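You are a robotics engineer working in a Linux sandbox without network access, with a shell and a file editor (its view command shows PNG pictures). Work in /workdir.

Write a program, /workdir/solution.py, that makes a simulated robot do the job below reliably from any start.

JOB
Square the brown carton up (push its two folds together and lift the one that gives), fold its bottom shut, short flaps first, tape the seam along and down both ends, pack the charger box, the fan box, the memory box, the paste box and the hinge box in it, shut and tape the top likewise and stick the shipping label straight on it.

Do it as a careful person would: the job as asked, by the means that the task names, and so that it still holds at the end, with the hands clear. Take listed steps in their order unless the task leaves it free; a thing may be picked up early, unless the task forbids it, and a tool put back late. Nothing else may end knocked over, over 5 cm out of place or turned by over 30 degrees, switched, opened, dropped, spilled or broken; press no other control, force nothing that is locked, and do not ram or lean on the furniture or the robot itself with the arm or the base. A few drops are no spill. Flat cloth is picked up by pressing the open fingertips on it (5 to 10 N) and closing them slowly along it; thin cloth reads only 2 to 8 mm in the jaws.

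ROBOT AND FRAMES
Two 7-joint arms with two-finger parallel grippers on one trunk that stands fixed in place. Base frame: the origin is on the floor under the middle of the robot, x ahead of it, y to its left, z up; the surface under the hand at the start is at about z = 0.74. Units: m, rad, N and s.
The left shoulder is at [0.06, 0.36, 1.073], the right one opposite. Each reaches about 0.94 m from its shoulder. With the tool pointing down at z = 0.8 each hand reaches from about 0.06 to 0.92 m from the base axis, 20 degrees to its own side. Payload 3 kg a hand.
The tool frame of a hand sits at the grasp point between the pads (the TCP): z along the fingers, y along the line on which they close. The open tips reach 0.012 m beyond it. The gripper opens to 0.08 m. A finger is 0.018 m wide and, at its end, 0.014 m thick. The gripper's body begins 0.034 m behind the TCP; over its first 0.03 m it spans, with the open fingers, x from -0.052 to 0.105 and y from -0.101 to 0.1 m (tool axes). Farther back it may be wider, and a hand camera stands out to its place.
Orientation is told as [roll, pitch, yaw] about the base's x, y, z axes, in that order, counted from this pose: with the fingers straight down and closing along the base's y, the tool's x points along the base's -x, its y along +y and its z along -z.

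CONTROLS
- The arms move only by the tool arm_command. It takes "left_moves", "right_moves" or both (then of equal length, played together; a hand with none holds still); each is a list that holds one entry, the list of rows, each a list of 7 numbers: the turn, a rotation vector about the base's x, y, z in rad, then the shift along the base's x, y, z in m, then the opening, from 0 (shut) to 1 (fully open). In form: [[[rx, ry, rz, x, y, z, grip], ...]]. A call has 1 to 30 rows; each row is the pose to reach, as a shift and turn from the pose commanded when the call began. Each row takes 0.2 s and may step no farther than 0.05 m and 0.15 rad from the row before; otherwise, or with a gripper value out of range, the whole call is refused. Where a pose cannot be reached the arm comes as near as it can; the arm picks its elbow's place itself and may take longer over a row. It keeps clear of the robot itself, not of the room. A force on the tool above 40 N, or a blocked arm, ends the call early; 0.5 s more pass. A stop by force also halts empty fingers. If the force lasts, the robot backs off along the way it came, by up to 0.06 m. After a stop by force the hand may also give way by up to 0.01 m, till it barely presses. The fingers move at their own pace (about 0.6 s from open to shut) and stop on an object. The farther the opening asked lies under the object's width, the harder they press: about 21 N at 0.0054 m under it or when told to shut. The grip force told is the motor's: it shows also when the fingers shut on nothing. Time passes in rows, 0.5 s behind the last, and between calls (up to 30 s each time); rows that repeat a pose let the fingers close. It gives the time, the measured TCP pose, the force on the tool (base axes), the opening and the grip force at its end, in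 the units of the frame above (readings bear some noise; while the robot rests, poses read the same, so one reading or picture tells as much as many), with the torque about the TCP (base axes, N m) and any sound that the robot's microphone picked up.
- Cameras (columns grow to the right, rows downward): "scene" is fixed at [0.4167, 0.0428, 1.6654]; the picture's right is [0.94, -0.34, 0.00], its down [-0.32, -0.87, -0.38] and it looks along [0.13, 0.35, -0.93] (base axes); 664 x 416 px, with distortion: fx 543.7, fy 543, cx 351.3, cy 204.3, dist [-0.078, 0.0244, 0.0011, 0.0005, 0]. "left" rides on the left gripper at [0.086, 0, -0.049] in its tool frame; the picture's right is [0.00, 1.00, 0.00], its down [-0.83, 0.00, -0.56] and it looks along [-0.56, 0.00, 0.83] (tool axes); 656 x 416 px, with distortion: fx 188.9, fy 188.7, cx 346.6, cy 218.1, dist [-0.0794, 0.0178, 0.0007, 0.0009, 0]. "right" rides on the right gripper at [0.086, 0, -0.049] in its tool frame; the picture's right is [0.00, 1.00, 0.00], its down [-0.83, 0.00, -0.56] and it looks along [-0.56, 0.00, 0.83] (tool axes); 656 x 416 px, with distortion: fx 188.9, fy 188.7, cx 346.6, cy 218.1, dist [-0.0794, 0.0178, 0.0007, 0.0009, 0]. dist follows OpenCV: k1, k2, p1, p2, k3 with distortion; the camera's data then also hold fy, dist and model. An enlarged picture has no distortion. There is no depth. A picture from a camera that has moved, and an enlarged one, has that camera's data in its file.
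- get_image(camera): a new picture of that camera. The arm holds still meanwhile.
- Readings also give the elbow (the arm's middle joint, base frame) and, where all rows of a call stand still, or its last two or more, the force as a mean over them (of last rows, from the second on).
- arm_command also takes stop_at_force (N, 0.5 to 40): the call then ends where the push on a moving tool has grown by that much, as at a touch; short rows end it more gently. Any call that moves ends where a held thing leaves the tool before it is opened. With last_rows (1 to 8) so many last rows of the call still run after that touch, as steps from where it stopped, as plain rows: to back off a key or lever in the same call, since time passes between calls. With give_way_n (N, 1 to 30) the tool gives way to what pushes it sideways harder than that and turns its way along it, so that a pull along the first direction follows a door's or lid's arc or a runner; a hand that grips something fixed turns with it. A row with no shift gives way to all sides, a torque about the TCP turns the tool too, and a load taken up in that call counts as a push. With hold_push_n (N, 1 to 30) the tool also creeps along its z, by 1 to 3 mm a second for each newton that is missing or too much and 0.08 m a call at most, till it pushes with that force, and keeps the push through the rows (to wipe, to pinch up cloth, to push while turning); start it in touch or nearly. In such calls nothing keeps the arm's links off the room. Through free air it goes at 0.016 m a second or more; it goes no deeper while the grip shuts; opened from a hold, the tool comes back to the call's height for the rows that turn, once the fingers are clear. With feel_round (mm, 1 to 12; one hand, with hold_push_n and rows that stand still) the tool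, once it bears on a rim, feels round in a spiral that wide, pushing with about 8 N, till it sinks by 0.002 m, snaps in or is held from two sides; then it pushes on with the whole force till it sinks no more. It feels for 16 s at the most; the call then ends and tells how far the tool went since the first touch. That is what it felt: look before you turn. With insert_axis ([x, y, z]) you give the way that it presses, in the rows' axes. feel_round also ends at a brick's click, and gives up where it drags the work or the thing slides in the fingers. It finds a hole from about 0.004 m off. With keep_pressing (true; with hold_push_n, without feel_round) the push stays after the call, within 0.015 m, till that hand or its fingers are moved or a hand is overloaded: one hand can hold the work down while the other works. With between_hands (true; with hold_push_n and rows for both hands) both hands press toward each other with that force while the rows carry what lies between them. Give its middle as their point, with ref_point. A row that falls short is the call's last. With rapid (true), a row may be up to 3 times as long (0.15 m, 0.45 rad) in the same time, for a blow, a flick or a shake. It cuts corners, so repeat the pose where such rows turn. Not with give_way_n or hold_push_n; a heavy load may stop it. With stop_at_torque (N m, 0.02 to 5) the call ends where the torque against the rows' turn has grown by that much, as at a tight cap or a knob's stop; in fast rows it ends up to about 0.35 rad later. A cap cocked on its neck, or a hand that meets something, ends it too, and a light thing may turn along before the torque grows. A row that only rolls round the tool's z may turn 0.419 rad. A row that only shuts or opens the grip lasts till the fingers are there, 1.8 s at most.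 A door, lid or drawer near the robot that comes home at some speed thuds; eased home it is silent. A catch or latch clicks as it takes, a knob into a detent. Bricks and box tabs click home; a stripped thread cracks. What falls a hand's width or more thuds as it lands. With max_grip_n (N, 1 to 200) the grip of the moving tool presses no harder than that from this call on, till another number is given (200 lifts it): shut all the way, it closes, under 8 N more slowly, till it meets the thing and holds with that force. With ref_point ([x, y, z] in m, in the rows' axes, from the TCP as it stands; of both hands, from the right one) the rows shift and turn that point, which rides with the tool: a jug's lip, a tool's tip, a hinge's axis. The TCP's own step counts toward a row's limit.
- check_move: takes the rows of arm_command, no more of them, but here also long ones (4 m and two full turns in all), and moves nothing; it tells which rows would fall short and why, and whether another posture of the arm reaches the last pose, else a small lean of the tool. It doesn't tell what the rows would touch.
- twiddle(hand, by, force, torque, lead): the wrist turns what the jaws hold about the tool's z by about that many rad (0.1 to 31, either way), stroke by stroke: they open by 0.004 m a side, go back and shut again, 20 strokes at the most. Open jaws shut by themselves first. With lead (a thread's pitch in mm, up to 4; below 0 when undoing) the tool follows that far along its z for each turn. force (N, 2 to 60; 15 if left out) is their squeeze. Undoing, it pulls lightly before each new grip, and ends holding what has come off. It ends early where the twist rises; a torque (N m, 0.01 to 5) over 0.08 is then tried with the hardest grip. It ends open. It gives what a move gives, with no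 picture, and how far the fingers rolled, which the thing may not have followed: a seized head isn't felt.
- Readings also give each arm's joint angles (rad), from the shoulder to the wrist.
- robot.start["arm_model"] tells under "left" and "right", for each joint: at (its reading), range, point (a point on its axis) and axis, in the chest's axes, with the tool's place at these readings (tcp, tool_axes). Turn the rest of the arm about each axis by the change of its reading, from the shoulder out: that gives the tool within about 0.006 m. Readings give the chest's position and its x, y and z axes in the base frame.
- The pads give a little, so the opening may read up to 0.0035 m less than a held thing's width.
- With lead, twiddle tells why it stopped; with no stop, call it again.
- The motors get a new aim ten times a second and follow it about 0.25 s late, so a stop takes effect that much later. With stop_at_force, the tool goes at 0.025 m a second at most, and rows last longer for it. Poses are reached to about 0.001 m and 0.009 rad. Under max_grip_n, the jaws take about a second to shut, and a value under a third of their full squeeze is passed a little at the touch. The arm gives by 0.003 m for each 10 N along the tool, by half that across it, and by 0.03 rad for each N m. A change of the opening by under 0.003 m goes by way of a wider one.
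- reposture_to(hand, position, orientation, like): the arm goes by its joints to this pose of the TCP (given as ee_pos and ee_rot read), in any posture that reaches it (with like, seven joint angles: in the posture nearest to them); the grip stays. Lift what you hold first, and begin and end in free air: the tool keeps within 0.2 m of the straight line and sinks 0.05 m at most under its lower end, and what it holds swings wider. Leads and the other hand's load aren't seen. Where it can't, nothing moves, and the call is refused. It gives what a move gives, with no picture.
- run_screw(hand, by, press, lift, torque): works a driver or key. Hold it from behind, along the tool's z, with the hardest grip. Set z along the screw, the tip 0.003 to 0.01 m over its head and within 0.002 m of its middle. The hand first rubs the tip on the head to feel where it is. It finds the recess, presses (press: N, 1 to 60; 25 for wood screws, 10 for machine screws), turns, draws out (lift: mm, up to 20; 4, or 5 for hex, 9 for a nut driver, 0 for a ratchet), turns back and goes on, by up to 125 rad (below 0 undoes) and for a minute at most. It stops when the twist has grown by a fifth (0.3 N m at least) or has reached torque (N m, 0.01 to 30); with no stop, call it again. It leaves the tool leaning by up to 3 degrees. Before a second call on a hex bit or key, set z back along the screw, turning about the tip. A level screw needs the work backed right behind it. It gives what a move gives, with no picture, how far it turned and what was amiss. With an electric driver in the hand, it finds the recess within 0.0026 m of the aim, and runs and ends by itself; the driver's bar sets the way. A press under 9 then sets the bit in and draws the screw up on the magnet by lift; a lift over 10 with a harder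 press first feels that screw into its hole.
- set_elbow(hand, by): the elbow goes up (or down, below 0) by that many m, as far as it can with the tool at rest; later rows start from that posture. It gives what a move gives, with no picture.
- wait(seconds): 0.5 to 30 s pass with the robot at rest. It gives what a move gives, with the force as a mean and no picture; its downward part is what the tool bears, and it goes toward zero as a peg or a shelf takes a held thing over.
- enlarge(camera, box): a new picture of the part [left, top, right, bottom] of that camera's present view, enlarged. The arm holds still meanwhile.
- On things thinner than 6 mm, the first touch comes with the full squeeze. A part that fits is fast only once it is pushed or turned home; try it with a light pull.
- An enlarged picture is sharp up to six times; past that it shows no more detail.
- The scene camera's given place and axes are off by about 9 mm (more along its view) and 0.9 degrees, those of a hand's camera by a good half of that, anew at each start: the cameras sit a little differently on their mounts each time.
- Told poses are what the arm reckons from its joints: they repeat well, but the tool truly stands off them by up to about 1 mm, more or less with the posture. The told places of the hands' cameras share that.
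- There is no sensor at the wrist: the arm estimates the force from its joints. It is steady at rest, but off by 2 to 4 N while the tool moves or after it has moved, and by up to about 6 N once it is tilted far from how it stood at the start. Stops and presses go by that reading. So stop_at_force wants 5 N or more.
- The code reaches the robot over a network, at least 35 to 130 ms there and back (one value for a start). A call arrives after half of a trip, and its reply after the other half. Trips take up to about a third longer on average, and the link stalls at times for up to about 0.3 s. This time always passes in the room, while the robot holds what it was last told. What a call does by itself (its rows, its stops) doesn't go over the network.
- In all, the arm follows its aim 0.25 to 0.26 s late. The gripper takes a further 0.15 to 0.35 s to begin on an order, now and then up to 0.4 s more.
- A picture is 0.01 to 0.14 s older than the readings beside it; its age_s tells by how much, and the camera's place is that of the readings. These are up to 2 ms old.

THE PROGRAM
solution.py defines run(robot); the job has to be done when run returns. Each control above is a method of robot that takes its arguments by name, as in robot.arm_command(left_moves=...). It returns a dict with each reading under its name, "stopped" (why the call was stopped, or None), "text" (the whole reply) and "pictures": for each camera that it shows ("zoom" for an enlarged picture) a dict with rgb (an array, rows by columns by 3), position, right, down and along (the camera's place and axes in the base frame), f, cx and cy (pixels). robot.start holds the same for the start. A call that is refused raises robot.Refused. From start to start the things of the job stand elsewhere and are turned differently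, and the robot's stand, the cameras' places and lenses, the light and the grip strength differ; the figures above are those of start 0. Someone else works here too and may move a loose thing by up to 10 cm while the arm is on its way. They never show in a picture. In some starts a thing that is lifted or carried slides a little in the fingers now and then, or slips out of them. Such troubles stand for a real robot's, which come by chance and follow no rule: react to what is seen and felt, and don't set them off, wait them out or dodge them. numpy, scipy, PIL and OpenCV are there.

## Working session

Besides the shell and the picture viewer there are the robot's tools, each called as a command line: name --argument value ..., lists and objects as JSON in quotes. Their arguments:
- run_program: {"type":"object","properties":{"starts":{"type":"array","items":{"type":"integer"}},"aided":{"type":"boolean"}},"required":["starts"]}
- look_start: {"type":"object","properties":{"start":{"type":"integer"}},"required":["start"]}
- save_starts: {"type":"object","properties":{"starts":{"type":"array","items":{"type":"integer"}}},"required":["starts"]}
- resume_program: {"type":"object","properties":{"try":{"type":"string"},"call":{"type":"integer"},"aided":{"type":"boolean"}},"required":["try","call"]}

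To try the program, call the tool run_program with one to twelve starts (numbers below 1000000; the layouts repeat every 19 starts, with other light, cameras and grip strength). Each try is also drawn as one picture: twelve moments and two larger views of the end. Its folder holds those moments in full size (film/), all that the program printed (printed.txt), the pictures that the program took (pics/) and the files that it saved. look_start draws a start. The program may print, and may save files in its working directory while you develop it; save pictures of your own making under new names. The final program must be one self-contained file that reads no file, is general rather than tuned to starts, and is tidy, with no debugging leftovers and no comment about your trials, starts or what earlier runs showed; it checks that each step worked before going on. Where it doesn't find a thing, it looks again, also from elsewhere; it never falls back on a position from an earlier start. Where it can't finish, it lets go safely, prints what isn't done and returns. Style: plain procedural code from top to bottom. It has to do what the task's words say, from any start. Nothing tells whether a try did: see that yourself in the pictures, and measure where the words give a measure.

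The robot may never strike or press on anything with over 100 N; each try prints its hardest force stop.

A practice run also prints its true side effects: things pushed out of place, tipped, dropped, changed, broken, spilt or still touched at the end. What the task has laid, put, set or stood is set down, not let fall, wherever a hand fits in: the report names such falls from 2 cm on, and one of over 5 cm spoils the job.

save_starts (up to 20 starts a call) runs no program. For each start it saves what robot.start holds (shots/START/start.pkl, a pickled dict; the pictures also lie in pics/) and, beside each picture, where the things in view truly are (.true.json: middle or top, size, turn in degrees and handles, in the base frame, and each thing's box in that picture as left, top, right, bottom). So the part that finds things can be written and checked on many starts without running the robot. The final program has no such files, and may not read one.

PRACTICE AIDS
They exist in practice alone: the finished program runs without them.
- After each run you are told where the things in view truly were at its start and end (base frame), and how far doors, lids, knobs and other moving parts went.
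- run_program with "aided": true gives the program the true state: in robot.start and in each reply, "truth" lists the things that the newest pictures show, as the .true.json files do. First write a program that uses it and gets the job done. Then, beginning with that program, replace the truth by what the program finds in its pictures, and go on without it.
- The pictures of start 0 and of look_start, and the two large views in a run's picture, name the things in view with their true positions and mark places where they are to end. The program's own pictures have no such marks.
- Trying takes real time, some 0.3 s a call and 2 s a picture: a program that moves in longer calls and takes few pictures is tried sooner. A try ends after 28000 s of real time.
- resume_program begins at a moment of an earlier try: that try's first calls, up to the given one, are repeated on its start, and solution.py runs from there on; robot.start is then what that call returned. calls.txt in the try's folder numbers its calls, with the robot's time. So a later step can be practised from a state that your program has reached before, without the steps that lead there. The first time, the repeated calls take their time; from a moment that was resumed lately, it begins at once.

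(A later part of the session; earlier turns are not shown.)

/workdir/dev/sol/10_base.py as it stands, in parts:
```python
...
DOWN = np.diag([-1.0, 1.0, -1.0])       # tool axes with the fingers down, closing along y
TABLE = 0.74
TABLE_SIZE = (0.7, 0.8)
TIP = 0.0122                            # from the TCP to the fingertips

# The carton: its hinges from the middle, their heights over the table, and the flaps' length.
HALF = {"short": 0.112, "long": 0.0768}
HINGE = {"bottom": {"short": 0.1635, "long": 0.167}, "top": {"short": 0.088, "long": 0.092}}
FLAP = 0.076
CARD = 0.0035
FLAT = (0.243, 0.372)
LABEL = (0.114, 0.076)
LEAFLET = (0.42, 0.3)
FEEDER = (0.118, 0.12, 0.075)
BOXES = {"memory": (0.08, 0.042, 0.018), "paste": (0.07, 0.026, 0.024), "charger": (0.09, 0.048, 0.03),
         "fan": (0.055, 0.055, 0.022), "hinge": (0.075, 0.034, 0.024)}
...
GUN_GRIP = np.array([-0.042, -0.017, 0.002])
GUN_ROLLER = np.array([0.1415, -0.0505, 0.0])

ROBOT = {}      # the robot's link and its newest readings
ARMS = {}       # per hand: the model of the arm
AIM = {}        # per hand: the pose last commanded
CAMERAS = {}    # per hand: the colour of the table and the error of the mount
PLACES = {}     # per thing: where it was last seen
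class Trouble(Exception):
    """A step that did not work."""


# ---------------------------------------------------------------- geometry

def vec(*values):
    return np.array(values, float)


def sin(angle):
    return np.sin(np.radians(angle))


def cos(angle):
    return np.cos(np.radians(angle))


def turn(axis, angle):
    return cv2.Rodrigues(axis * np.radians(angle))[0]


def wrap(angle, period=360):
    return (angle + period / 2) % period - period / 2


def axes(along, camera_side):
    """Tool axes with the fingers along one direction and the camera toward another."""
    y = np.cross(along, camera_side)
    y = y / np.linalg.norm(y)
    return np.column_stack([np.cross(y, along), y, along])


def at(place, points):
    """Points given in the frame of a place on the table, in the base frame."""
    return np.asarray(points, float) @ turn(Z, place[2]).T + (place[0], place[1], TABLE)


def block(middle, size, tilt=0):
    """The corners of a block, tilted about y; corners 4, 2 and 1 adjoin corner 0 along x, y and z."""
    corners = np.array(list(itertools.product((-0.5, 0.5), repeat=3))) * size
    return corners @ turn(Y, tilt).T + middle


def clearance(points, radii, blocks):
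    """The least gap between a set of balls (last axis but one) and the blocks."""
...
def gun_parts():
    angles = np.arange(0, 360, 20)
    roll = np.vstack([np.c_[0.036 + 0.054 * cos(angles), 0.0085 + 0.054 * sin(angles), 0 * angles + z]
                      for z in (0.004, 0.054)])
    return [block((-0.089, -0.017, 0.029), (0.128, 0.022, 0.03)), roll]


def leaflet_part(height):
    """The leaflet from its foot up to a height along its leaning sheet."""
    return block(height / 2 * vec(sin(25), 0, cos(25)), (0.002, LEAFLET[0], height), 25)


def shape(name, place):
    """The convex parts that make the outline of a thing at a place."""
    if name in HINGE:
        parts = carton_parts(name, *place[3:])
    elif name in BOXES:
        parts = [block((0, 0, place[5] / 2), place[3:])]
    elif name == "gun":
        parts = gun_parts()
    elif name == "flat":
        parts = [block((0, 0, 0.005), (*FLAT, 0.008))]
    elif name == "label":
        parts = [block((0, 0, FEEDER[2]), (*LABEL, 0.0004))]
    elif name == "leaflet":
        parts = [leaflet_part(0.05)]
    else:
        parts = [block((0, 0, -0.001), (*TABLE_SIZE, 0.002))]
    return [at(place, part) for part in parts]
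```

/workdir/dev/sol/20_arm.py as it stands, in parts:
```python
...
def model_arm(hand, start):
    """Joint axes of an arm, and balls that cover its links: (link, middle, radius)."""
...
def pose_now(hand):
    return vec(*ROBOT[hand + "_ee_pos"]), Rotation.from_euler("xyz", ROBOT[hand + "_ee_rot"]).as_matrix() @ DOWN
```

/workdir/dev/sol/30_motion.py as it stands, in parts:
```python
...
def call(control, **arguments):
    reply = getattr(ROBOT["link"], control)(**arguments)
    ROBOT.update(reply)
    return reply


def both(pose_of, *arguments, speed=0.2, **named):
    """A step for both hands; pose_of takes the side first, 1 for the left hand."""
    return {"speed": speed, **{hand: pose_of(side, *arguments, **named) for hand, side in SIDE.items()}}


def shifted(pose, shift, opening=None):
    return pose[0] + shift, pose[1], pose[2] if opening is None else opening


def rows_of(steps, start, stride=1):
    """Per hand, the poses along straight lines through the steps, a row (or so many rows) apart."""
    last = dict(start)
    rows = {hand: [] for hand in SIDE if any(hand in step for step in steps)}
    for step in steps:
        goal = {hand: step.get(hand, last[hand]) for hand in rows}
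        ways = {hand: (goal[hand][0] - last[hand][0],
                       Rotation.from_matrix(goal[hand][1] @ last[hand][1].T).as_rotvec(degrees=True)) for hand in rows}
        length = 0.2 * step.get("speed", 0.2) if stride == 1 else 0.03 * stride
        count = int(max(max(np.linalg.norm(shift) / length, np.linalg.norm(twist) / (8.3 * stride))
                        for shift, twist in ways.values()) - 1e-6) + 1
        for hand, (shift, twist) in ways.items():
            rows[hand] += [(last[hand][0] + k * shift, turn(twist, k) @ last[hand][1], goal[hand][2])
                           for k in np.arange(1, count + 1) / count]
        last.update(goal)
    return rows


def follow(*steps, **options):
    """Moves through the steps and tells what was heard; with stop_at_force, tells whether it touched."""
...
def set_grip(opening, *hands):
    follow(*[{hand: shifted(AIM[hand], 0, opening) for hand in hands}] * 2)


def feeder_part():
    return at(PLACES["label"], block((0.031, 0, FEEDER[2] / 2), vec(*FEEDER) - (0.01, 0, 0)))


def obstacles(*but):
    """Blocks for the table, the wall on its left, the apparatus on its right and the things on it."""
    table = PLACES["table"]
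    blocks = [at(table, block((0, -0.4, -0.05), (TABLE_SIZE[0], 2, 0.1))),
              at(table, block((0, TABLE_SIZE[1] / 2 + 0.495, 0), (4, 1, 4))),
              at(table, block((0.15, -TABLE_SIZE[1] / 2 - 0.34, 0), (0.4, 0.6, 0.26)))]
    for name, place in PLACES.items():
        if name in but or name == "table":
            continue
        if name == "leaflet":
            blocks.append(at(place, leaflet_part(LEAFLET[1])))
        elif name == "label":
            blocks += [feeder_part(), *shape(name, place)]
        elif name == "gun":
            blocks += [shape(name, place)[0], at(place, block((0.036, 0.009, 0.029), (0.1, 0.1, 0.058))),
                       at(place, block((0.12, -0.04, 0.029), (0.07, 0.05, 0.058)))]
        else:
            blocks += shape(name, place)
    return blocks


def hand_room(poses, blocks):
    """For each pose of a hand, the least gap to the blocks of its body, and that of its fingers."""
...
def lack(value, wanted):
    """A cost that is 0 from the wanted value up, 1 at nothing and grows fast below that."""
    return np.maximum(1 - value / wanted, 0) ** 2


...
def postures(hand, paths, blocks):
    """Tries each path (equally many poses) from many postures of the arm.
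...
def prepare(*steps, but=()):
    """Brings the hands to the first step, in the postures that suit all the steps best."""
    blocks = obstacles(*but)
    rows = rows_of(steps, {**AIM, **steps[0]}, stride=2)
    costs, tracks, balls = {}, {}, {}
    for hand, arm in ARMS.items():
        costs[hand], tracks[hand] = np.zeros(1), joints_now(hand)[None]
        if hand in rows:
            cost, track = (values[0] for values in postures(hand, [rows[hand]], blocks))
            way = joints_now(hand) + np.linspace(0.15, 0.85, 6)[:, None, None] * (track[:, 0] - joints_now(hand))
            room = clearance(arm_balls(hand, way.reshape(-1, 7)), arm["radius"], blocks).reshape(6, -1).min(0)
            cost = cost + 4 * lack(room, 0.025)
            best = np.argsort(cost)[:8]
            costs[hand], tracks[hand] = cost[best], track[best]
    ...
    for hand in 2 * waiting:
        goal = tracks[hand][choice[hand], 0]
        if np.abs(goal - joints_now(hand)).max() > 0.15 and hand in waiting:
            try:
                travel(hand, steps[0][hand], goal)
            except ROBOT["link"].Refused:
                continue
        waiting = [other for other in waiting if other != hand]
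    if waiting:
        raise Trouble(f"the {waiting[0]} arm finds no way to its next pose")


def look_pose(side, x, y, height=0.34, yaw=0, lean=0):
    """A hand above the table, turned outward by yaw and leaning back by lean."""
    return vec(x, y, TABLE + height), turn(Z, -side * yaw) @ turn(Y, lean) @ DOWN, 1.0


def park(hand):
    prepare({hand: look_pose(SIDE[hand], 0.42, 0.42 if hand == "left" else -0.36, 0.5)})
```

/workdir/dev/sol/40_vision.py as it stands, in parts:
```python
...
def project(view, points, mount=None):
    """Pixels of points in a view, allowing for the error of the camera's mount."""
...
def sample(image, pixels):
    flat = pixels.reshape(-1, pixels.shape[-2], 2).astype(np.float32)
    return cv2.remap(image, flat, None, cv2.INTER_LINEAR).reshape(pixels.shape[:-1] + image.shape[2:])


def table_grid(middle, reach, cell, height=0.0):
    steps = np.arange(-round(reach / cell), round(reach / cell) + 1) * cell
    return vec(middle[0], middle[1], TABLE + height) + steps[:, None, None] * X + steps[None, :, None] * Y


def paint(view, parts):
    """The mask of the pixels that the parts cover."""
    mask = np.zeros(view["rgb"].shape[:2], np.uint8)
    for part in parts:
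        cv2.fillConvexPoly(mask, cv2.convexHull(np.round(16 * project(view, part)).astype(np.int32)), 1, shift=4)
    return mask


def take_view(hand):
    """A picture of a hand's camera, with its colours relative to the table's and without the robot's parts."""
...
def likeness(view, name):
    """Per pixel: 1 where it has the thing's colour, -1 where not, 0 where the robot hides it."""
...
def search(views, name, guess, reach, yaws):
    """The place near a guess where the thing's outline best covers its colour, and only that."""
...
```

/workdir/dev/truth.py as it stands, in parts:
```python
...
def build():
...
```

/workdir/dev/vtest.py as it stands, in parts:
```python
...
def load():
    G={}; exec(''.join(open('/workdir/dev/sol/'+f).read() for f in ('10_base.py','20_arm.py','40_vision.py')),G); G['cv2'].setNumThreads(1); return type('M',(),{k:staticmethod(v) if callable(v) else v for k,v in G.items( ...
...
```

```bash
cd /workdir && cat > dev/sol/45_find.py <<'EOF'


def shows(views, name, parts, behind=()):
    """The share of the parts' pixels that have the thing's colour, leaving out those that others cover."""
    votes = np.concatenate([likeness(view, name)[(paint(view, parts) > paint(view, behind)) & (view["free"] > 0)]
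                            for view in views])
    return np.sum(votes > 0) / max(len(votes), 20)


# ---------------------------------------------------------------- finding

# Poses to look from: distance from the table's near edge, height, yaw and lean.
LOOKS = ((0.13, 0.4, 90, 0), (0.1, 0.37, 0, 15), (0.22, 0.33, 30, 30), (0.27, 0.38, 160, 0))
SEEN = 0.38     # the least share of a thing's outline that has to show


def look(ahead, height, yaw, lean):
    """Views of both hands' cameras from above the table."""
    prepare(both(lambda side: look_pose(side, *spot(ahead, 0.2 * side - 0.04)[:2], height, yaw, lean)))
    return [take_view(hand) for hand in SIDE]


def yaws_of(name, yaw):
    return np.arange(0, 180, 10) if name in BOXES else yaw + np.arange(-40, 41, 5)


def locate(name, views, reach=0.12):
    """Updates the place of a thing that is within reach of where it was; tells whether it was seen."""
    last = PLACES[name]
    guesses = (last, search(views, name, last, reach, yaws_of(name, last[2])))
    place, quality = max((fit(views, {name: guess})[name] for guess in guesses), key=lambda result: result[1])
    if quality >= SEEN:
        PLACES[name] = place
    return quality >= SEEN


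def find(name):
    """Looks for a thing from one side after another; gives the views that show it."""
    views = []
    for pose in LOOKS:
        views += look(*pose)
        if locate(name, views, 0.12 if len(views) == 2 else 0.45):
            return views
    raise Trouble(f"the {name} is not to be seen")


def survey():
    """Finds the table and all things on it, and with them the errors of the cameras' mounts."""
    PLACES["table"] = vec(0.7, (AIM["left"][0][1] + AIM["right"][0][1]) / 2 - 0.05, 0)
    views = look(*LOOKS[1])
    grid = table_grid(PLACES["table"], 0.65, 0.005)
    plan = sum(sample(likeness(view, "table"), project(view, grid)) for view in views) > 0.5
    rows, columns = np.flatnonzero(plan.sum(1) > 60), np.flatnonzero(plan.sum(0) > 30)
    require(len(rows) and len(columns), "the table is not to be seen")
    corner = grid[rows[0], columns[-1]]
    PLACES["table"] = vec(corner[0] + TABLE_SIZE[0] / 2, corner[1] - TABLE_SIZE[1] / 2, 0)

    for pose in (*LOOKS[2:], LOOKS[0]):
        views += look(*pose)
    PLACES["leaflet"] = search(views, "leaflet", spot(0.45, 0), 0.12, np.arange(-12, 13, 3))
    for name, sizes in {"gun": (), "label": FEEDER[2:], "flat": (), **BOXES}.items():
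        PLACES[name] = search(views[:4], name, vec(*spot(0.3, 0), *sizes), 0.4, yaws_of(name, 0))
    found = fit(views, {name: PLACES[name] for name in ("label", *BOXES)}, calibrate=True)
    for name in ("gun", "flat", "leaflet"):
        found.update(fit(views, {name: PLACES[name]}))
    PLACES.update({name: place for name, (place, _) in found.items()})
    for name, (_, quality) in found.items():
        if quality < SEEN and name != "leaflet":
            find(name)
    PLACES["feeder"] = PLACES["label"]
EOF
cat > dev/sol/50_carton.py <<'EOF'


# ---------------------------------------------------------------- setting the carton up

def fold_pose(side, point, lean, rise=0, dip=0):
    """A hand whose fingertips' edge pushes on a fold at a point; rise turns it from upright to level."""
    tool = turn(Y, rise) @ turn(X, -side * lean) @ axes(-Z, -side * Y)
    tool = turn(np.cross(Z, tool[:, 2]), dip) @ tool
    return point - tool @ (0.009, 0, TIP), tool, 0.05


def beside_folds(gap, height, opened=2, speed=0.2):
    """Both hands at the folds of the lying carton, whose right fold has risen by the angle opened."""
    left = vec(FOLD_GRIP, sum(INNER) / 2 + gap, CARD + height)
    right = left + vec(0, -INNER[0] - INNER[1] * cos(opened) - 2 * gap, INNER[1] * sin(opened))
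    return {"left": fold_pose(1, left, 8), "right": fold_pose(-1, right, 10), "speed": speed}


def holding_folds(x, y, yaw, height, opened, tilt, lean, rise, dip):
    """Both hands with the carton between them by its folds, opened by that angle."""
    span = np.hypot(INNER[0] + INNER[1] * cos(opened), INNER[1] * sin(opened))
    half = span / 2 - np.interp(opened, (24, 90, 130), (0.004, 0.002, 0))
    frame = turn(Y, rise) @ turn(X, -tilt)
    step = both(lambda side: fold_pose(side, height * Z + frame @ (FOLD_GRIP, side * half, 0), lean, rise, dip))
    return placed((x, y, yaw), step)[0]


def draw_flat_near():
    """Draws the flat carton to the table's edge, where both hands have room beside its folds."""
    def crowding(place):
        poses = [placed(place, beside_folds(0.01, 0))[0][hand] for hand in SIDE]
        room = np.min(hand_room(poses, obstacles("flat", "table")))
        return lack(room, 0.025) + 10 * np.linalg.norm(place - spot(0.09, -0.03))

    def pressing(place, height, speed):
        step = {"left": (vec(0, 0.14, height), DOWN, 0), "right": (vec(0, -0.115, height + 0.002), DOWN, 0)}
        return placed(place, dict(step, speed=speed))[0]

    for _ in range(TRIES):
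        place = PLACES["flat"]
        prepare(pressing(place, 0.16, 0.2), pressing(place, 0.03, 0.2))
        if not locate("flat", [take_view(hand) for hand in SIDE]):
            find("flat")
        if distance(place, PLACES["flat"]) < 0.015:
            break
    place = PLACES["flat"]
    goal = min((spot(ahead, left) for ahead in (0.07, 0.08, 0.09) for left in np.arange(-0.09, 0.04, 0.01)), key=crowding)
    between = place + (goal - place) * (0.8, 0.5, 0.4)
    follow(pressing(place, 0.03, 0.12), pressing(place, 0.017, 0.015), pressing(between, 0.017, 0.06),
           pressing(goal, 0.017, 0.06), pressing(goal, 0.15, 0.2))
    PLACES["flat"] = goal
    find("flat")
    return distance(goal, PLACES["flat"]) < 0.015 and abs(PLACES["flat"][2]) < 5


def stand_up():
    """Pushes the folds together, lifts the one that gives, and stands the opened carton bottom up."""
    place, (x, y, _) = PLACES["flat"], spot(0.08, -0.06)
    squeeze = placed(place, beside_folds(0.008, 0.15), beside_folds(0.008, 0.005, speed=0.1),
                     beside_folds(0.008, 0, speed=0.004), beside_folds(-0.004, 0, speed=0.015))
    lift = placed(place, *[beside_folds(-0.004, 0, opened) for opened in (3, 4, 5, 6, 8, 10, 12, 15, 18, 21, 24)])
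    keys = np.array([(*at(place, (0, 0.0065, 0))[:2], place[2], 0.034, 24, 9.7, 9, 0, 0),
                     (place[0], y - 0.02, 0, 0.14, 30, 9, 18, 0, 0), (x, y - 0.03, 0, 0.2, 75, -5, 62, 0, 0),
                     (x, y - 0.02, 0, 0.2, 80, -5, 64, 90, 0), (x, y, 0, 0.126, 138, -12, 66, 90, 15),
                     (x, y, 0, 0.123, 120, -12, 66, 90, 15), (x, y, 0, 0.123, 68, -12, 66, 90, 20)])
    sweeps = [[holding_folds(*key) for key in np.linspace(first, last, count)[1:]]
              for first, last, count in zip(keys, keys[1:], (13, 21, 26, 21, 11, 21))]
    away = [holding_folds(x, y, 0, 0.2, 55, -12, 66, 90, 20), holding_folds(x, y, 0, 0.36, 55, -12, 50, 40, 0)]
    prepare(*squeeze, *lift, *sum(sweeps, []), *away, but=["flat"])
    follow(*squeeze, *lift)
    if not 3 < push("right", Y) < 25:
        follow(*lift[::-1], *squeeze[::-1])
        return False
    follow(*sum(sweeps[:4], []))
    call("wait", seconds=10)
    follow(*sum(sweeps[4:], []), *away)
    del PLACES["flat"]
    PLACES["bottom"] = vec(x + 0.01, y, 40, 0, 0, 0, 0, 0)
    return True


def square_up():
    for _ in range(TRIES + 1):
        if draw_flat_near() and stand_up():
            return
    raise Trouble("the carton does not open")


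def shift_carton(end, goal, entry, grip):
    """Takes the carton by two flaps and sets it down at the goal; entry and grip are steps in its frame."""
    def gripping(place, lift, opening):
        return placed(place, {hand: shifted(grip[hand], lift * Z, opening) for hand in SIDE})[0]

    place = PLACES[end]
    count = 10 + int(abs(goal[2] - place[2]) / 5)
    way = place[:3] + np.outer(1 - cos(np.linspace(0, 180, count)), goal - place[:3]) / 2
    take = placed(place, *entry, grip) + [gripping(place, 0, 0)] * 3
    carry = [gripping(middle, 0.005, 0) for middle in way] + [gripping(goal, 0, 0)] * 2
    leave = [gripping(goal, 0, 0.4)] * 3 + placed(goal, *entry[::-1])
    prepare(*take, *carry, *leave, but=[end])
    follow(*take)
    held = all(0.001 < ROBOT[hand + "_opening"] < 0.008 for hand in SIDE)
    if held:
        follow(*carry, *leave)
        PLACES[end] = vec(*goal, *place[3:])
    else:
        follow(*take[::-1])


def move_bottom_up(goal):
    """Brings the carton, which stands bottom up, to the goal by its long flaps."""
    def pinch(side, height):
        return vec(side * 0.07, side * HALF["long"], HINGE["bottom"]["long"] + FLAP + height), turn(Y, side * 12) @ DOWN, 0.5

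    for _ in range(TRIES + 1):
        find("bottom")
        if distance(PLACES["bottom"], goal) < 0.015 and abs(PLACES["bottom"][2]) < 5:
            return
        shift_carton("bottom", goal, [both(pinch, 0.07)], both(pinch, -0.018))
    raise Trouble("the carton does not come to its place")


def move_top_up(goal):
    """Brings the open carton to the goal by its short flaps."""
    def pinch(side, angle, opening, lift=0):
        point = vec(side * (HALF["short"] - 0.062 * sin(angle)), 0, HINGE["top"]["short"] + 0.062 * cos(angle) + lift)
        return point, axes(-vec(side * sin(25), 0, cos(25)), side * Y), opening

    for _ in range(TRIES + 1):
        views = find("top")
        if distance(PLACES["top"], goal) < 0.02 and abs(PLACES["top"][2] - goal[2]) < 6:
            return views
        angle = np.clip(PLACES["top"][4:6].mean(), -40, -12)
        shift_carton("top", goal, [both(pinch, angle, 0.7, 0.1), both(pinch, angle, 0.7)], both(pinch, -25, 0.3))
    raise Trouble("the carton does not come to its place")


def work_spot():
    """A place for folding and taping, clear of the boxes and the gun."""
    def crowding(place):
        rim = at(place, [(x, y, 0.02) for x in (-0.114, 0, 0.114) for y in np.linspace(-0.08, 0.08, 9)])
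        room = clearance(rim, 0, obstacles("table", *HINGE))
        return lack(room, 0.025) + 5 * np.linalg.norm(place - spot(0.14, -0.075))

    return min((spot(ahead, left) for ahead in np.arange(0.09, 0.145, 0.01) for left in (-0.075, -0.04, 0, 0.04)), key=crowding)


# ---------------------------------------------------------------- flaps

def flap_pose(side, end, kind, angle, face, radius, lean, opening, lift=0, out=0):
    """A hand whose fingertip lies on a flap's outer face (1) or inner face (-1), at a radius from its hinge."""
    outward = side * (X if kind == "short" else Y)
    tool = axes(-sin(lean) * outward - cos(lean) * Z, side * Y)
    normal = face * (cos(angle) * outward + sin(angle) * Z)
    point = ((HALF[kind] + out - radius * sin(angle)) * outward + (HINGE[end][kind] + lift + radius * cos(angle)) * Z
             + CARD / 2 * normal)
    return fingertip(point, normal, tool, opening, np.sign(-outward @ tool[:, 1]) if kind == "short" else 0)


def flaps_up(views, end, kind, angle):
    """Whether one of the flaps of that kind shows at about that angle."""
    place = PLACES[end].copy()
    first = 0 if kind == "short" else 2
    place[4 + first:6 + first] = angle
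    parts = shape(end, place)
    flaps = [parts.pop(2 * first + 3), parts.pop(2 * first + 1)]
    body = [np.vstack(parts[:2] + parts[-2:]), np.vstack(parts)][kind == "long"]
    return max(shows(views, end, [flap], [body, *parts]) for flap in flaps) > 0.7


def fold_short_flaps(end):
    """Folds both short flaps far in and holds them, so that they spring back to level."""
    def pose(side, angle, lift=0, out=0):
        return flap_pose(side, end, "short", angle, 1, np.interp(angle, (60, 130), (0.047, 0.035)),
                         np.interp(angle, (90, 150), (20, 14)), np.clip(0.4 + angle / 60, 0.2, 1), lift, out)

    place = PLACES[end]
    out = 0.015 + FLAP * sin(max(-place[4:6].min(), 0))
    steps = placed(place, both(pose, -20, 0.1, out), both(pose, -20, -0.012, out),
                   *[both(pose, angle) for angle in np.linspace(-20, 151, 16)])
    prepare(*steps)
    follow(*steps)
    call("wait", seconds=22)
    follow(*placed(place, both(pose, 125), both(pose, 90), both(pose, 60, 0.13)))
    PLACES[end][4:6] = 90


def fold_long_flaps(end):
    """Folds both long flaps down on the short ones and holds them, so that they stay leaning inward."""
    def pose(side, angle, lift=0, out=0):
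        return flap_pose(side, end, "long", angle, 1, np.interp(angle, (45, 75), (0.06, 0.038)),
                         np.interp(angle, (0, 60), (25, 45)), 0.4, lift, out)

    place = PLACES[end]
    out = 0.005 + FLAP * sin(max(-place[6:].min(), 0))
    steps = placed(place, both(pose, -20, 0.1, out), both(pose, -20, -0.02, out),
                   *[both(pose, angle) for angle in (*range(-20, 91, 5), 94, 98)])
    prepare(*steps)
    follow(*steps)
    call("wait", seconds=10)
    level = placed(place, both(pose, 90))[0]
    gap = max(pose_now(hand)[0][2] - level[hand][0][2] for hand in SIDE)
    follow(*placed(place, both(pose, 70), both(pose, 45), both(pose, 30, 0.08)))
    PLACES[end][6:] = 53
    require(gap < 0.004, "the long flaps do not shut")


def fold_shut(end):
    bring = move_bottom_up if end == "bottom" else move_top_up
    bring(work_spot())
    for _ in range(TRIES):
        fold_short_flaps(end)
        if not flaps_up(find(end), end, "short", 0):
            return fold_long_flaps(end)
    raise Trouble("the short flaps do not stay down")


def spread_flaps(kind):
    """Bends two of the top flaps outward, out of the hands' way."""
    def pose(side, angle, lift=0):
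        lean = np.interp(angle, (-80, -25), (0, 25)) if kind == "short" else 20
        return flap_pose(side, "top", kind, angle, -1, 0.059, lean, 0.5, lift)

    flaps = slice(4, 6) if kind == "short" else slice(6, 8)
    place = PLACES["top"]
    first, last = place[flaps].max() + 14, -90 if kind == "short" else -82
    steps = placed(place, both(pose, first, 0.09), *[both(pose, angle) for angle in np.linspace(first, last, 10)])
    prepare(*steps)
    follow(*steps)
    call("wait", seconds=1)
    follow(*placed(place, both(pose, -60), both(pose, -35, 0.01), both(pose, -30, 0.1)))
    PLACES["top"][flaps] = last / 2


def turn_over():
    """Takes the carton between both hands by its long walls and sets it down on its bottom."""
    def holding(place, height, angle, lean, gap, speed=0.2):
        return placed(place, both(lambda side: fingertip(
            vec(0, side * (HALF["long"] + CARD / 2 + gap), height), side * Y,
            turn(Y, angle) @ axes(-vec(0, side * cos(lean), sin(lean)), -Z), 1), speed=speed))[0]

    place, goal = PLACES["bottom"][:3], spot(0.09, -0.04)
    middle, height, squeeze = spot(0.14, -0.095), HINGE["bottom"]["long"] - 0.058, -0.004
    take = [holding(place, height + 0.14, 0, 40, 0.07), holding(place, height + 0.02, 0, 18, 0.02),
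            holding(place, height, 0, 18, 0.012), holding(place, height, 0, 18, squeeze, 0.015)]
    swing = [holding(place, height + 0.04, 0, 12, squeeze), holding(middle, 0.2, 0, 6, squeeze),
             *[holding(middle, 0.2, angle, 0, squeeze) for angle in (0, 90, 180)],
             *[holding(middle + k * (goal - middle), 0.2 - 0.13 * k, 180, -28 * k, squeeze) for k in (0.25, 0.5, 0.75, 1)],
             holding(goal, 0.06, 180, -28, squeeze, 0.015), holding(goal, 0.06, 180, -28, 0.008, 0.02),
             holding(goal, 0.1, 180, -28, 0.03), holding(goal, 0.26, 180, -60, 0.05)]
    prepare(*take, *swing, but=["bottom"])
    follow(*take)
    if min(push("left", -Y), push("right", Y)) < 2:
        follow(*take[::-1])
        return False
    follow(*swing)
    PLACES["top"] = vec(*goal, -PLACES.pop("bottom")[3], 0, 0, 0, 0)
    return True


def open_for_packing():
    """Stands the carton on its taped bottom, crosswise, with its flaps spread."""
    for _ in range(TRIES):
        find("bottom")
        if turn_over():
            break
    require("top" in PLACES, "the carton cannot be held")
    find("top")
    spread_flaps("long")
    move_top_up(spot(*PACKING_SPOT))
    spread_flaps("short")
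EOF
cat > dev/sol/55_tape.py <<'EOF'


# ---------------------------------------------------------------- taping

def gun_grip(height, opening, speed=0.2):
    """The right hand that high over its grip on the lying gun."""
    return placed(PLACES["gun"], {"right": (GUN_GRIP + (GUN_WIDTH / 2 + height) * Z, DOWN, opening), "speed": speed})[0]


def take_gun():
    for _ in range(TRIES):
        follow(gun_grip(0.2, 0.6), gun_grip(0.14, 0.6))
        if not locate("gun", [take_view("right")]):
            return False
        follow(gun_grip(0.06, 0.6), gun_grip(0.035, 0.6))
        if not follow(gun_grip(0, 0.6, 0.025), stop_at_force=12):
            set_grip(0, "right")
            if abs(ROBOT["right_opening"] - 0.022) < 0.004:
                follow(gun_grip(0.02, 0, 0.05), gun_grip(0.3, 0))
                return True
            set_grip(0.6, "right")
    return False


def put_gun_back():
    follow(gun_grip(0.3, 0), gun_grip(0.025, 0))
    follow(gun_grip(0, 0, 0.012), stop_at_force=8)
    set_grip(0.6, "right")
    follow(gun_grip(0.25, 0.6))


def rolling(point, slope, lean, force, speed=0.04):
    """The gun, leaning, with its roller pressed on a point of a face whose normal rises by slope from x."""
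    normal, gun = vec(cos(slope), 0, sin(slope)), axes(-Y, vec(cos(lean), 0, -sin(lean)))
    arm = gun @ (GUN_GRIP - GUN_ROLLER)
    lever = np.cross(Y, arm)
    give = force * (0.0004 * normal + 0.03 * lever * (lever @ normal))
    return {"right": (point + ROLLER * normal - give + arm, gun @ DOWN, 0), "speed": speed}


def run_tape(end):
    """Holds the flaps shut and runs the gun up the far wall, along the seam and down the near wall."""
    top, wall = HINGE[end]["long"] + CARD / 2, INNER[0] / 2 + CARD
    far, near, backward = vec(wall, 0, top), vec(-wall, 0, top), turn(Z, 180) @ DOWN

    def holding(x, lean, opening):
        return [{"left": fingertip(vec(x, 0, top + height), Z, turn(Y, -lean) @ backward, opening), "speed": speed}
                for height, speed in ((0.06, 0.2), (0.012, 0.08), (-0.005, 0.012))]

    def aside(x, y, height):
        return {"left": (vec(x, y, top + height), backward, 0.55)}

    place = PLACES[end]
    approach = [aside(-0.08, 0.08, 0.14), *holding(-0.085, 20, 0.55),
                rolling(far + (0.035, 0, 0.06), 0, 88, 0, 0.2), rolling(far + (0.015, 0, -0.052), 0, 88, 0, 0.2)]
    touch = [rolling(far - 0.052 * Z, 0, 88, 4.5, 0.02), rolling(far - 0.044 * Z, 0, 88, 4.5)]
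    roll = [rolling(far - 0.006 * Z, 0, 88, 5), *[rolling(far - (0.003, 0, 0.003), slope, 88, 5) for slope in (30, 60)],
            rolling(far - 0.006 * X, 90, 88, 9), rolling(far - 0.05 * X, 90, 88, 11),
            {"left": shifted(approach[3]["left"], vec(-0.02, 0, 0.03))}, aside(-0.1, 0.2, 0.09),
            *[rolling(far - (0.05 + 0.171 * k) * X, 90, 88 - 50 * k, 10 - 2 * k) for k in np.arange(1, 7) / 6],
            aside(0.06, 0.2, 0.09), *holding(0.07, -10, 0.75),
            *[rolling(near + (0.003, 0, -0.003), slope, 36, 7) for slope in (120, 150)],
            rolling(near - 0.006 * Z, 180, 35, 7), rolling(near - 0.073 * Z, 180, 35, 7)]
    cuts = [rolling(near - 0.073 * Z, 180, lean, 6) for lean in (42, 48, 53, 58)]
    prepare({**gun_grip(0.25, 0.6), **placed(place, approach[0])[0]}, gun_grip(0, 0), gun_grip(0.3, 0),
            *placed(place, *approach, *touch, *roll, *cuts), but=["gun"])
    if not take_gun():
        find("gun")
        return
    follow(*placed(place, *approach))
    for deeper in (0, 0.002, 0.004, 0.006):
        if "rip" in follow(*placed(moved(place, -deeper * X), *touch)):
            break

    # The touch tells where the far wall is.
    position, tool = pose_now("right")
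    roller = position + tool @ DOWN @ (GUN_ROLLER - GUN_GRIP)
    place = moved(place, ((roller - at(place, far)) @ turn(Z, place[2])[:, 0] - ROLLER) * X)
    follow(*placed(place, *roll))
    for cut in placed(place, *cuts):
        if "snap" in follow(cut):
            break
    back = shifted(AIM["right"], -0.02 * X)
    follow({"right": back, "speed": 0.04},
           {"left": shifted(AIM["left"], vec(0, 0.1, 0.15)), "right": shifted(back, vec(0, -0.05, 0.18))})
    put_gun_back()
    PLACES[end] = vec(*place[:6], 90, 90)


def tape_shut(end):
    find(end)
    for _ in range(TRIES):
        run_tape(end)
        if not flaps_up(find(end), end, "long", 53) and PLACES[end][6:].min() > 75:
            return
    raise Trouble("the tape does not hold the flaps")
EOF
cat > dev/sol/60_pack.py <<'EOF'


# ---------------------------------------------------------------- packing

# Per box: its place along the carton, the height of what it lies on, and the hand's roll and tilt.
# Two go to the ends first; the others make a pile in the middle, which leaves the short flaps room.
PACKING = {"memory": (0.045, 0.007, 24, 20), "paste": (-0.036, 0.006, -24, 20), "charger": (0.002, 0.0055, 0, 20),
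           "fan": (0.001, 0.0335, 0, 8), "hinge": (0, 0.0555, 0, 8)}


def box_path(place, yaw, tilt, roll):
    """Poses from high above a box down to the grip, with the hand turned by yaw from the box's length."""
    askew = abs(wrap(yaw, 180 if place[3] > place[4] else 90))
    opening = (place[4] / cos(askew) + 0.018 * sin(askew) + 0.014) / 0.08
    tool = turn(Z, place[2] + yaw) @ turn(X, roll) @ turn(Y, tilt) @ DOWN
    grip = at(place, (0, 0, place[5] + 0.002))
    return [(grip + height * Z, tool, opening) for height in (0.22, 0.12, 0.06, 0.02, 0)]


def plan_pick(name):
    """The hand and the turn of it that reach a box with the most room."""
    place, blocks = PLACES[name], obstacles(name)
    period = 180 if place[3] > place[4] else 90
    grips = [grip for grip in itertools.product(range(0, 360, 15), (0, 8, 20, 30), (0, -10, 10))
             if abs(wrap(grip[0], period)) <= 45 and box_path(place, *grip)[0][2] <= 1]
    costs = []
    for yaw, tilt, roll in grips:
        body, fingers = hand_room(box_path(place, yaw, tilt, roll), blocks)
        costs.append(8 * lack(body.min(), 0.015) + 4 * lack(fingers.min(), 0.005)
                     + 0.02 * abs(wrap(yaw, period)) + 0.03 * abs(tilt - 8) + 0.1 * abs(roll))
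    plans = []
    few = np.argsort(costs)[:24]
    for hand in SIDE:
        reach = postures(hand, [box_path(place, *grips[i])[::2] for i in few], blocks)[0].min(1)
        plans += [(costs[i] + cost, hand, grips[i]) for i, cost in zip(few, reach)]
    cost, hand, grip = min(plans)
    require(cost < 25, f"no hand reaches the {name} box")
    return hand, grip


def holds(hand, name):
    return abs(ROBOT[hand + "_opening"] - PLACES[name][4]) < 0.006


def pick(name):
    """Lifts a box; gives the hand and the box's corners in the tool's frame, or None if it has to be tried anew."""
    hand, grip = plan_pick(name)
    place = PLACES[name]
    path = [{hand: pose} for pose in box_path(place, *grip)]
    park(*[other for other in SIDE if other != hand])
    prepare(*path, but=[name])
    follow(path[2])
    seen = locate(name, [take_view(hand)])
    period = 180 if place[3] > place[4] else 90
    turned = wrap(PLACES[name][2] - place[2], period)
    if seen and distance(place, PLACES[name]) < 0.008 and abs(turned) < 8:
        place = vec(*PLACES[name][:2], place[2] + turned, *place[3:])
        path = [{hand: pose} for pose in box_path(place, *grip)]
        follow(path[3])
        if not follow(dict(path[4], speed=0.025), stop_at_force=10):
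            set_grip(0, hand)
            if holds(hand, name):
                follow({hand: shifted(path[3][hand], 0, 0), "speed": 0.06}, {hand: shifted(path[0][hand], 0, 0)})
                position, tool, _ = path[4][hand]
                return hand, (shape(name, place + (0, 0, wrap(grip[0], period), 0, 0, 0))[0] - position) @ tool
            set_grip(path[4][hand][2], hand)
    follow(path[0])
    return None


def put_in(name, hand, corners):
    along, floor, roll, tilt = PACKING[name]
    tool = turn(X, roll) @ turn(Y, tilt) @ DOWN
    down = vec(-0.00025 * tilt, along, floor + 0.001 - (corners @ tool.T)[:, 2].min())
    frame = PLACES["top"][:3] - (0, 0, 90)
    path = placed(frame, *[{hand: (down + height * Z, tool, 0), "speed": speed}
                           for height, speed in ((0.25 - down[2], 0.2), (0.07, 0.2), (0.015, 0.05), (0, 0.015))])
    prepare(*path, but=[name])
    follow(*path[:3])
    require(holds(hand, name), f"the {name} box slipped out of the fingers")
    follow(path[3], stop_at_force=8)
    opening = (PLACES[name][4] + 0.016) / 0.08
    set_grip(opening, hand)
    follow({hand: shifted(path[0][hand], 0, opening)})


def pack(name):
    for _ in range(TRIES + 2):
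        if not locate(name, move_top_up(spot(*PACKING_SPOT))):
            find(name)
        held = pick(name)
        if held:
            put_in(name, *held)
            del PLACES[name]
            return
    raise Trouble(f"the {name} box cannot be gripped")
EOF
cat > dev/sol/70_label.py <<'EOF'


# ---------------------------------------------------------------- the label

def label_pose(point, pitch, swing, side, opening):
    """Jaws that lie in a plane pitched down along x, turned in it by swing, with their foremost corner at a point."""
    plane = turn(Y, pitch)
    reach = 0.009 * abs(sin(swing)) + TIP * cos(swing)
    return point - reach * plane[:, 0], plane @ turn(Z, swing) @ axes(X, side * Y), opening


def peel_path(pitch, swing, side):
    """Poses that take the label's overhanging end between the jaws, bend it up and lift it off the feeder."""
    bend = vec(-LABEL[0] / 6, 0, FEEDER[2])
    pinch = bend + 0.001 * Z - LABEL_GRIP * turn(Y, pitch)[:, 0]
    points = [(bend + (-0.044, 0, 0.13), 0.4), (bend + (-0.044, 0, 0.06), 0.4), (bend + (-0.044, 0, 0.004), 0.4),
              (bend - 0.019 * X, 0.4), (pinch, 0.4), (pinch, 0), (pinch + 0.18 * Z, 0)]
    return [placed(PLACES["label"], {"left": label_pose(point, pitch, swing, side, opening)})[0]["left"]
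            for point, opening in points]


def lay_path(swing, side):
    """Poses that set the label's free end on the carton, roll it down and slide the jaws off it."""
    end = LABEL_SPOT + (LABEL[0] / 2, 0, 0.0005)
    keys = ((0.1, 53, 40, 0, 0), (0.02, 53, 40, 0, 0), (0, 53, 40, 0, 0), (0, 40, 42, 0, 0), (0, 30, 50, 0, 0),
            (0, 20, 58, 0, 0), (0, 10, 65, 0, 0), (0, 3, 70, 0, 0), (0, 3, 70, 0.12, 0), (0, 3, 70, 0.12, 0),
            (0, 3, 70, 0.12, 0.03), (0.08, 3, 70, 0.12, 0.04))
    return [placed(PLACES["top"], {"left": label_pose(
        end + height * Z - LABEL[0] * 2 / 3 * turn(Y, slope)[:, 0] - (LABEL_GRIP + back) * turn(Y, pitch)[:, 0],
        pitch, swing, side, opening)})[0]["left"] for height, slope, pitch, opening, back in keys]


def plan_label():
    """The hand and the turn of it that suit both taking and laying the label best."""
    blocks = obstacles("label")
    turns = list(itertools.product(range(-60, 61, 20), (-1, 1)))
    plans = []
    for hand in SIDE:
        lay = postures(hand, [lay_path(*choice)[:8:2] for choice in turns], blocks)[0].min(1)
        for pitch in (30, 40, 50):
            paths = [peel_path(pitch, *choice) for choice in turns]
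            peel = postures(hand, [path[::2] for path in paths], blocks)[0].min(1)
            for (swing, side), path, cost in zip(turns, paths, lay + peel):
                cost += 8 * lack(hand_room(path, blocks)[0].min(), 0.015) + 0.01 * abs(swing) + 0.1 * abs(pitch - 40)
                cost += 8 * lack(hand_room(lay_path(swing, side), blocks)[0].min(), 0.01)
                plans.append((cost, hand, pitch, swing, side))
    require(min(plans)[0] < 25, "no hand reaches the label")
    return min(plans)[1:]


def take_label():
    """Peels the label off the feeder; gives the hand and how it is turned."""
    for _ in range(TRIES):
        hand, pitch, swing, side = plan_label()
        place = PLACES["label"]
        path = [{hand: pose, "speed": 0.08} for pose in peel_path(pitch, swing, side)]
        park(*[other for other in SIDE if other != hand])
        prepare(*path, but=["label"])
        follow(*path[:5])
        set_grip(0, hand)
        follow(dict(path[-1], speed=0.04))
        if shows([take_view(other) for other in SIDE if other != hand], "label", shape("label", place)) < 0.6:
            return hand, swing, side
        set_grip(0.4, hand)
        find("label")
    raise Trouble("the label does not come off the feeder")


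def stick_label():
    views = find("top")
    if not locate("label", views + look(*LOOKS[1])):
        find("label")
    PLACES["feeder"] = PLACES["label"]
    hand, swing, side = take_label()
    path = [{hand: pose, "speed": 0.03} for pose in lay_path(swing, side)]
    prepare(*path, but=["label"])
    follow(*path)

    carton = PLACES["top"]
    PLACES["label"] = vec(*moved(carton, LABEL_SPOT)[:3], LABEL_SPOT[2])
    presses = placed(carton, *[{hand: fingertip(LABEL_SPOT + (x, 0, height), Z, DOWN, 0.3), "speed": speed}
                               for x in (0.038, 0, -0.038) for height, speed in ((0.01, 0.1), (-0.003, 0.01), (0.012, 0.05))])
    above = {hand: shifted(presses[0][hand], 0.1 * Z)}
    prepare(above, *presses, but=["label"])
    follow(*presses, above)
    find("label")
    require(abs(wrap(PLACES["label"][2] - carton[2], 180)) < 5, "the label is not straight")
EOF
cat > dev/sol/90_run.py <<'EOF'


# ---------------------------------------------------------------- the job

def let_go():
    """Lowers what a hand still holds till it touches, opens the hands and lifts them clear."""
    for hand in SIDE:
        try:
            AIM[hand] = (*pose_now(hand), AIM[hand][2])
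            if AIM[hand][2] == 0 and ROBOT[hand + "_opening"] > 0.01:
                follow({hand: shifted(AIM[hand], (TABLE + 0.02 - AIM[hand][0][2]) * Z), "speed": 0.025}, stop_at_force=8)
            set_grip(1, hand)
            follow({hand: shifted(AIM[hand], 0.12 * Z), "speed": 0.1})
        except (Trouble, ROBOT["link"].Refused) as trouble:
            print(f"The {hand} hand could not get clear: {trouble}")


def run(robot):
    for state in (ROBOT, CAMERAS, PLACES):
        state.clear()
    ROBOT.update(robot.start, link=robot)
    for hand in SIDE:
        model_arm(hand, robot.start)
        AIM[hand] = (*pose_now(hand), 1.0)

    jobs = [("finding the things", survey), ("squaring the carton up", square_up),
            ("folding the bottom", fold_shut, "bottom"), ("taping the bottom", tape_shut, "bottom"),
            ("turning the carton over", open_for_packing),
            *[(f"packing the {name} box", pack, name) for name in PACKING],
            ("folding the top", fold_shut, "top"), ("taping the top", tape_shut, "top"),
            ("sticking the label on", stick_label)]
    for done, (_, job, *arguments) in enumerate(jobs):
        try:
            job(*arguments)
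        except (Trouble, robot.Refused) as trouble:
            let_go()
            print(f"Stopped: {trouble}. Not done: {', '.join(job[0] for job in jobs[done:])}.")
            return
    print("The carton is packed, taped and labelled.")
EOF
python3 - <<'EOF'
import re
def sub(f,a,b,n=1):
    s=open(f).read(); assert a in s,(f,a); open(f,'w').write(s.replace(a,b,n))
f='dev/sol/10_base.py'
sub(f,'''# The carton: its hinges from the middle, their heights over the table, and the flaps' length.
''','''TRIES = 3

# The carton: its inside, its hinges from the middle, their heights with each end up, and the flaps' length.
INNER = (0.22, 0.15)
''')
sub(f,'fingertips\n\nTRIES','fingertips\nTRIES')
sub(f,'"long": 0.092}','"long": 0.0927}')
sub(f,'''LABEL = (0.114, 0.076)
''','''FOLD_GRIP = -0.026                      # where the folds are held, from their middle
PACKING_SPOT = (0.09, -0.02, 90)
LABEL = (0.114, 0.076)
LABEL_GRIP = 0.021                      # from where the label bends to the fingertips that hold it
LABEL_SPOT = np.array([0, 0.036, 0.0947])
''')
sub(f,'''GUN_ROLLER = np.array([0.1415, -0.0505, 0.0])
''','''GUN_ROLLER = np.array([0.1415, -0.0505, 0.0])
GUN_WIDTH = 0.058
ROLLER = 0.0115
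''')
sub(f,'''    """A step that did not work."""
''','''    """A step that did not work."""


def require(condition, trouble):
    if not condition:
        raise Trouble(trouble)
''')
sub(f,'''def block(middle''','''def moved(place, shift):
    """The place shifted along its own axes."""
    return vec(*at(place, shift)[:2], *place[2:])


def distance(first, second):
    return np.hypot(first[0] - second[0], first[1] - second[1])


def spot(ahead, left, yaw=0):
    """A place, told from the middle of the table's near edge."""
    return PLACES["table"] + (ahead - TABLE_SIZE[0] / 2, left, yaw)


def block(middle''')
sub(f,'0.036 + 0.054 * cos(angles), 0.0085','0.038 + 0.054 * cos(angles), 0.01')
sub(f,'(-0.089, -0.017, 0.029)','(-0.087, -0.017, 0.029)')
sub(f,'''        parts = [block((0, 0, FEEDER[2]), (*LABEL, 0.0004))]
    elif name == "leaflet":
        parts = [leaflet_part(0.05)]
    else:
        parts = [block((0, 0, -0.001), (*TABLE_SIZE, 0.002))]
''','''        parts = [block((0, 0, place[3]), (*LABEL, 0.0004))]
    elif name == "feeder":
        parts = [block((0.031, 0, FEEDER[2] / 2), FEEDER)]
    else:
        parts = [leaflet_part(0.05)]
''')
sub(f,'FEEDER = (0.118,','FEEDER = (0.108,')
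f='dev/sol/30_motion.py'
sub(f,'''def rows_of(''','''def placed(place, *steps):
    """Steps given in the frame of a place, in the base frame."""
    return [{**step, **{hand: (at(place, step[hand][0]), turn(Z, place[2]) @ step[hand][1], step[hand][2])
                        for hand in SIDE if hand in step}} for step in steps]


def fingertip(point, normal, tool, opening, finger=0):
    """The pose in which one fingertip (1 or -1 along the tool's y) or both (0) rest on a point of a face."""
    corners = np.array([(x, side * (0.04 * opening + y), TIP) for side in ((finger,) if finger else (1, -1))
                        for x in (-0.009, 0.009) for y in (0, 0.014)]) @ tool.T
    middle = corners.mean(0)
    return point - middle - normal * ((corners - middle) @ normal).min(), tool, opening


def push(hand, direction):
    """The force with which a hand pushes in a direction."""
    return -np.dot(ROBOT[hand + "_force"], direction)


def rows_of(''')
sub(f,'''def feeder_part():
    return at(PLACES["label"], block((0.031, 0, FEEDER[2] / 2), vec(*FEEDER) - (0.01, 0, 0)))


''','')
sub(f,'''              at(table, block((0.15, -TABLE_SIZE[1] / 2 - 0.34, 0), (0.4, 0.6, 0.26)))]
''','''              at(table, block((0.15, -TABLE_SIZE[1] / 2 - 0.34, 0), (0.4, 0.6, 0.26)))] * ("table" not in but)
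''')
sub(f,'''        elif name == "label":
            blocks += [feeder_part(), *shape(name, place)]
''','')
sub(f,'''    blocks = obstacles(*but)
    rows = rows_of(steps, {**AIM, **steps[0]}, stride=2)
''','''    blocks = obstacles(*but)
    rows = rows_of([dict(step, speed=0.2) for step in steps], {**AIM, **steps[0]})
    rows = {hand: poses[:-1:2] + poses[-1:] for hand, poses in rows.items()}
''')
sub(f,'''def rows_of(steps, start, stride=1):
    """Per hand, the poses along straight lines through the steps, a row (or so many rows) apart."""''','''def rows_of(steps, start):
    """Per hand, the poses along straight lines through the steps, a row apart."""''')
sub(f,'''        length = 0.2 * step.get("speed", 0.2) if stride == 1 else 0.03 * stride
        count = int(max(max(np.linalg.norm(shift) / length, np.linalg.norm(twist) / (8.3 * stride))''','''        count = int(max(max(np.linalg.norm(shift) / (0.2 * step.get("speed", 0.2)), np.linalg.norm(twist) / 8.3)''')
sub(f,'''    if waiting:
        raise Trouble(f"the {waiting[0]} arm finds no way to its next pose")
''','''    require(not waiting, "an arm finds no way to its next pose")
    follow(dict(steps[0], speed=0.2))
''')
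sub(f,'''    prepare({hand: look_pose(SIDE[hand], 0.42, 0.42 if hand == "left" else -0.36, 0.5)})''','''    prepare({hand: look_pose(SIDE[hand], 0.42, 0.38 if hand == "left" else -0.32, 0.5, 90)})''')
EOF
python3 -c "
import pickle; st=pickle.load(open('shots/1/start.pkl','rb')); print(list(st)); print(st['arm_model']['left']['range'],st['arm_model']['right']['range']); print({k:(v if k!='rgb' else 0) for k,v in st['pictures']['left'].items()})"; cat runs/030_start13/pics/249_right.json; ls runs/030_start13/pics | head -5
```

```text
['stopped', 'text', 'time_s', 'left_ee_pos', 'left_ee_rot', 'left_force', 'left_ft_torque', 'left_opening', 'left_grasp_force', 'left_joint angles', 'left_elbow', 'right_ee_pos', 'right_ee_rot', 'right_force', 'right_ft_torque', 'right_opening', 'right_grasp_force', 'right_joint angles', 'right_elbow', 'chest position', 'chest axes', 'pictures', 'arm_model']
[[-2.86234, 2.86234], [-1.72788, 1.72788], [-2.86234, 2.86234], [0.10472, 3.03687], [-2.86234, 2.86234], [-0.57596, 3.12414], [-3.64774, 2.07694]] [[-2.86234, 2.86234], [-1.72788, 1.72788], [-2.86234, 2.86234], [0.10472, 3.03687], [-2.86234, 2.86234], [-0.57596, 3.12414], [-3.64774, 2.07694]]
{'position': array([0.3072, 0.433 , 1.1356]), 'right': array([ 4.0e-04,  1.0e+00, -1.1e-03]), 'down': array([8.266e-01, 3.000e-04, 5.627e-01]), 'along': array([ 0.5627, -0.0012, -0.8266]), 'f': 188.9, 'cx': 346.6, 'cy': 218.1, 'fy': 188.7, 'dist': array([-0.0794,  0.0178,  0.0007,  0.0009,  0.    ]), 'model': 'radial', 'age_s': 0.052, 'rgb': 0}
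302_scene.json
302_scene.png
303_zoom.json
303_zoom.png
305_right.jsoncat: runs/030_start13/pics/249_right.json: No such file or directory
```

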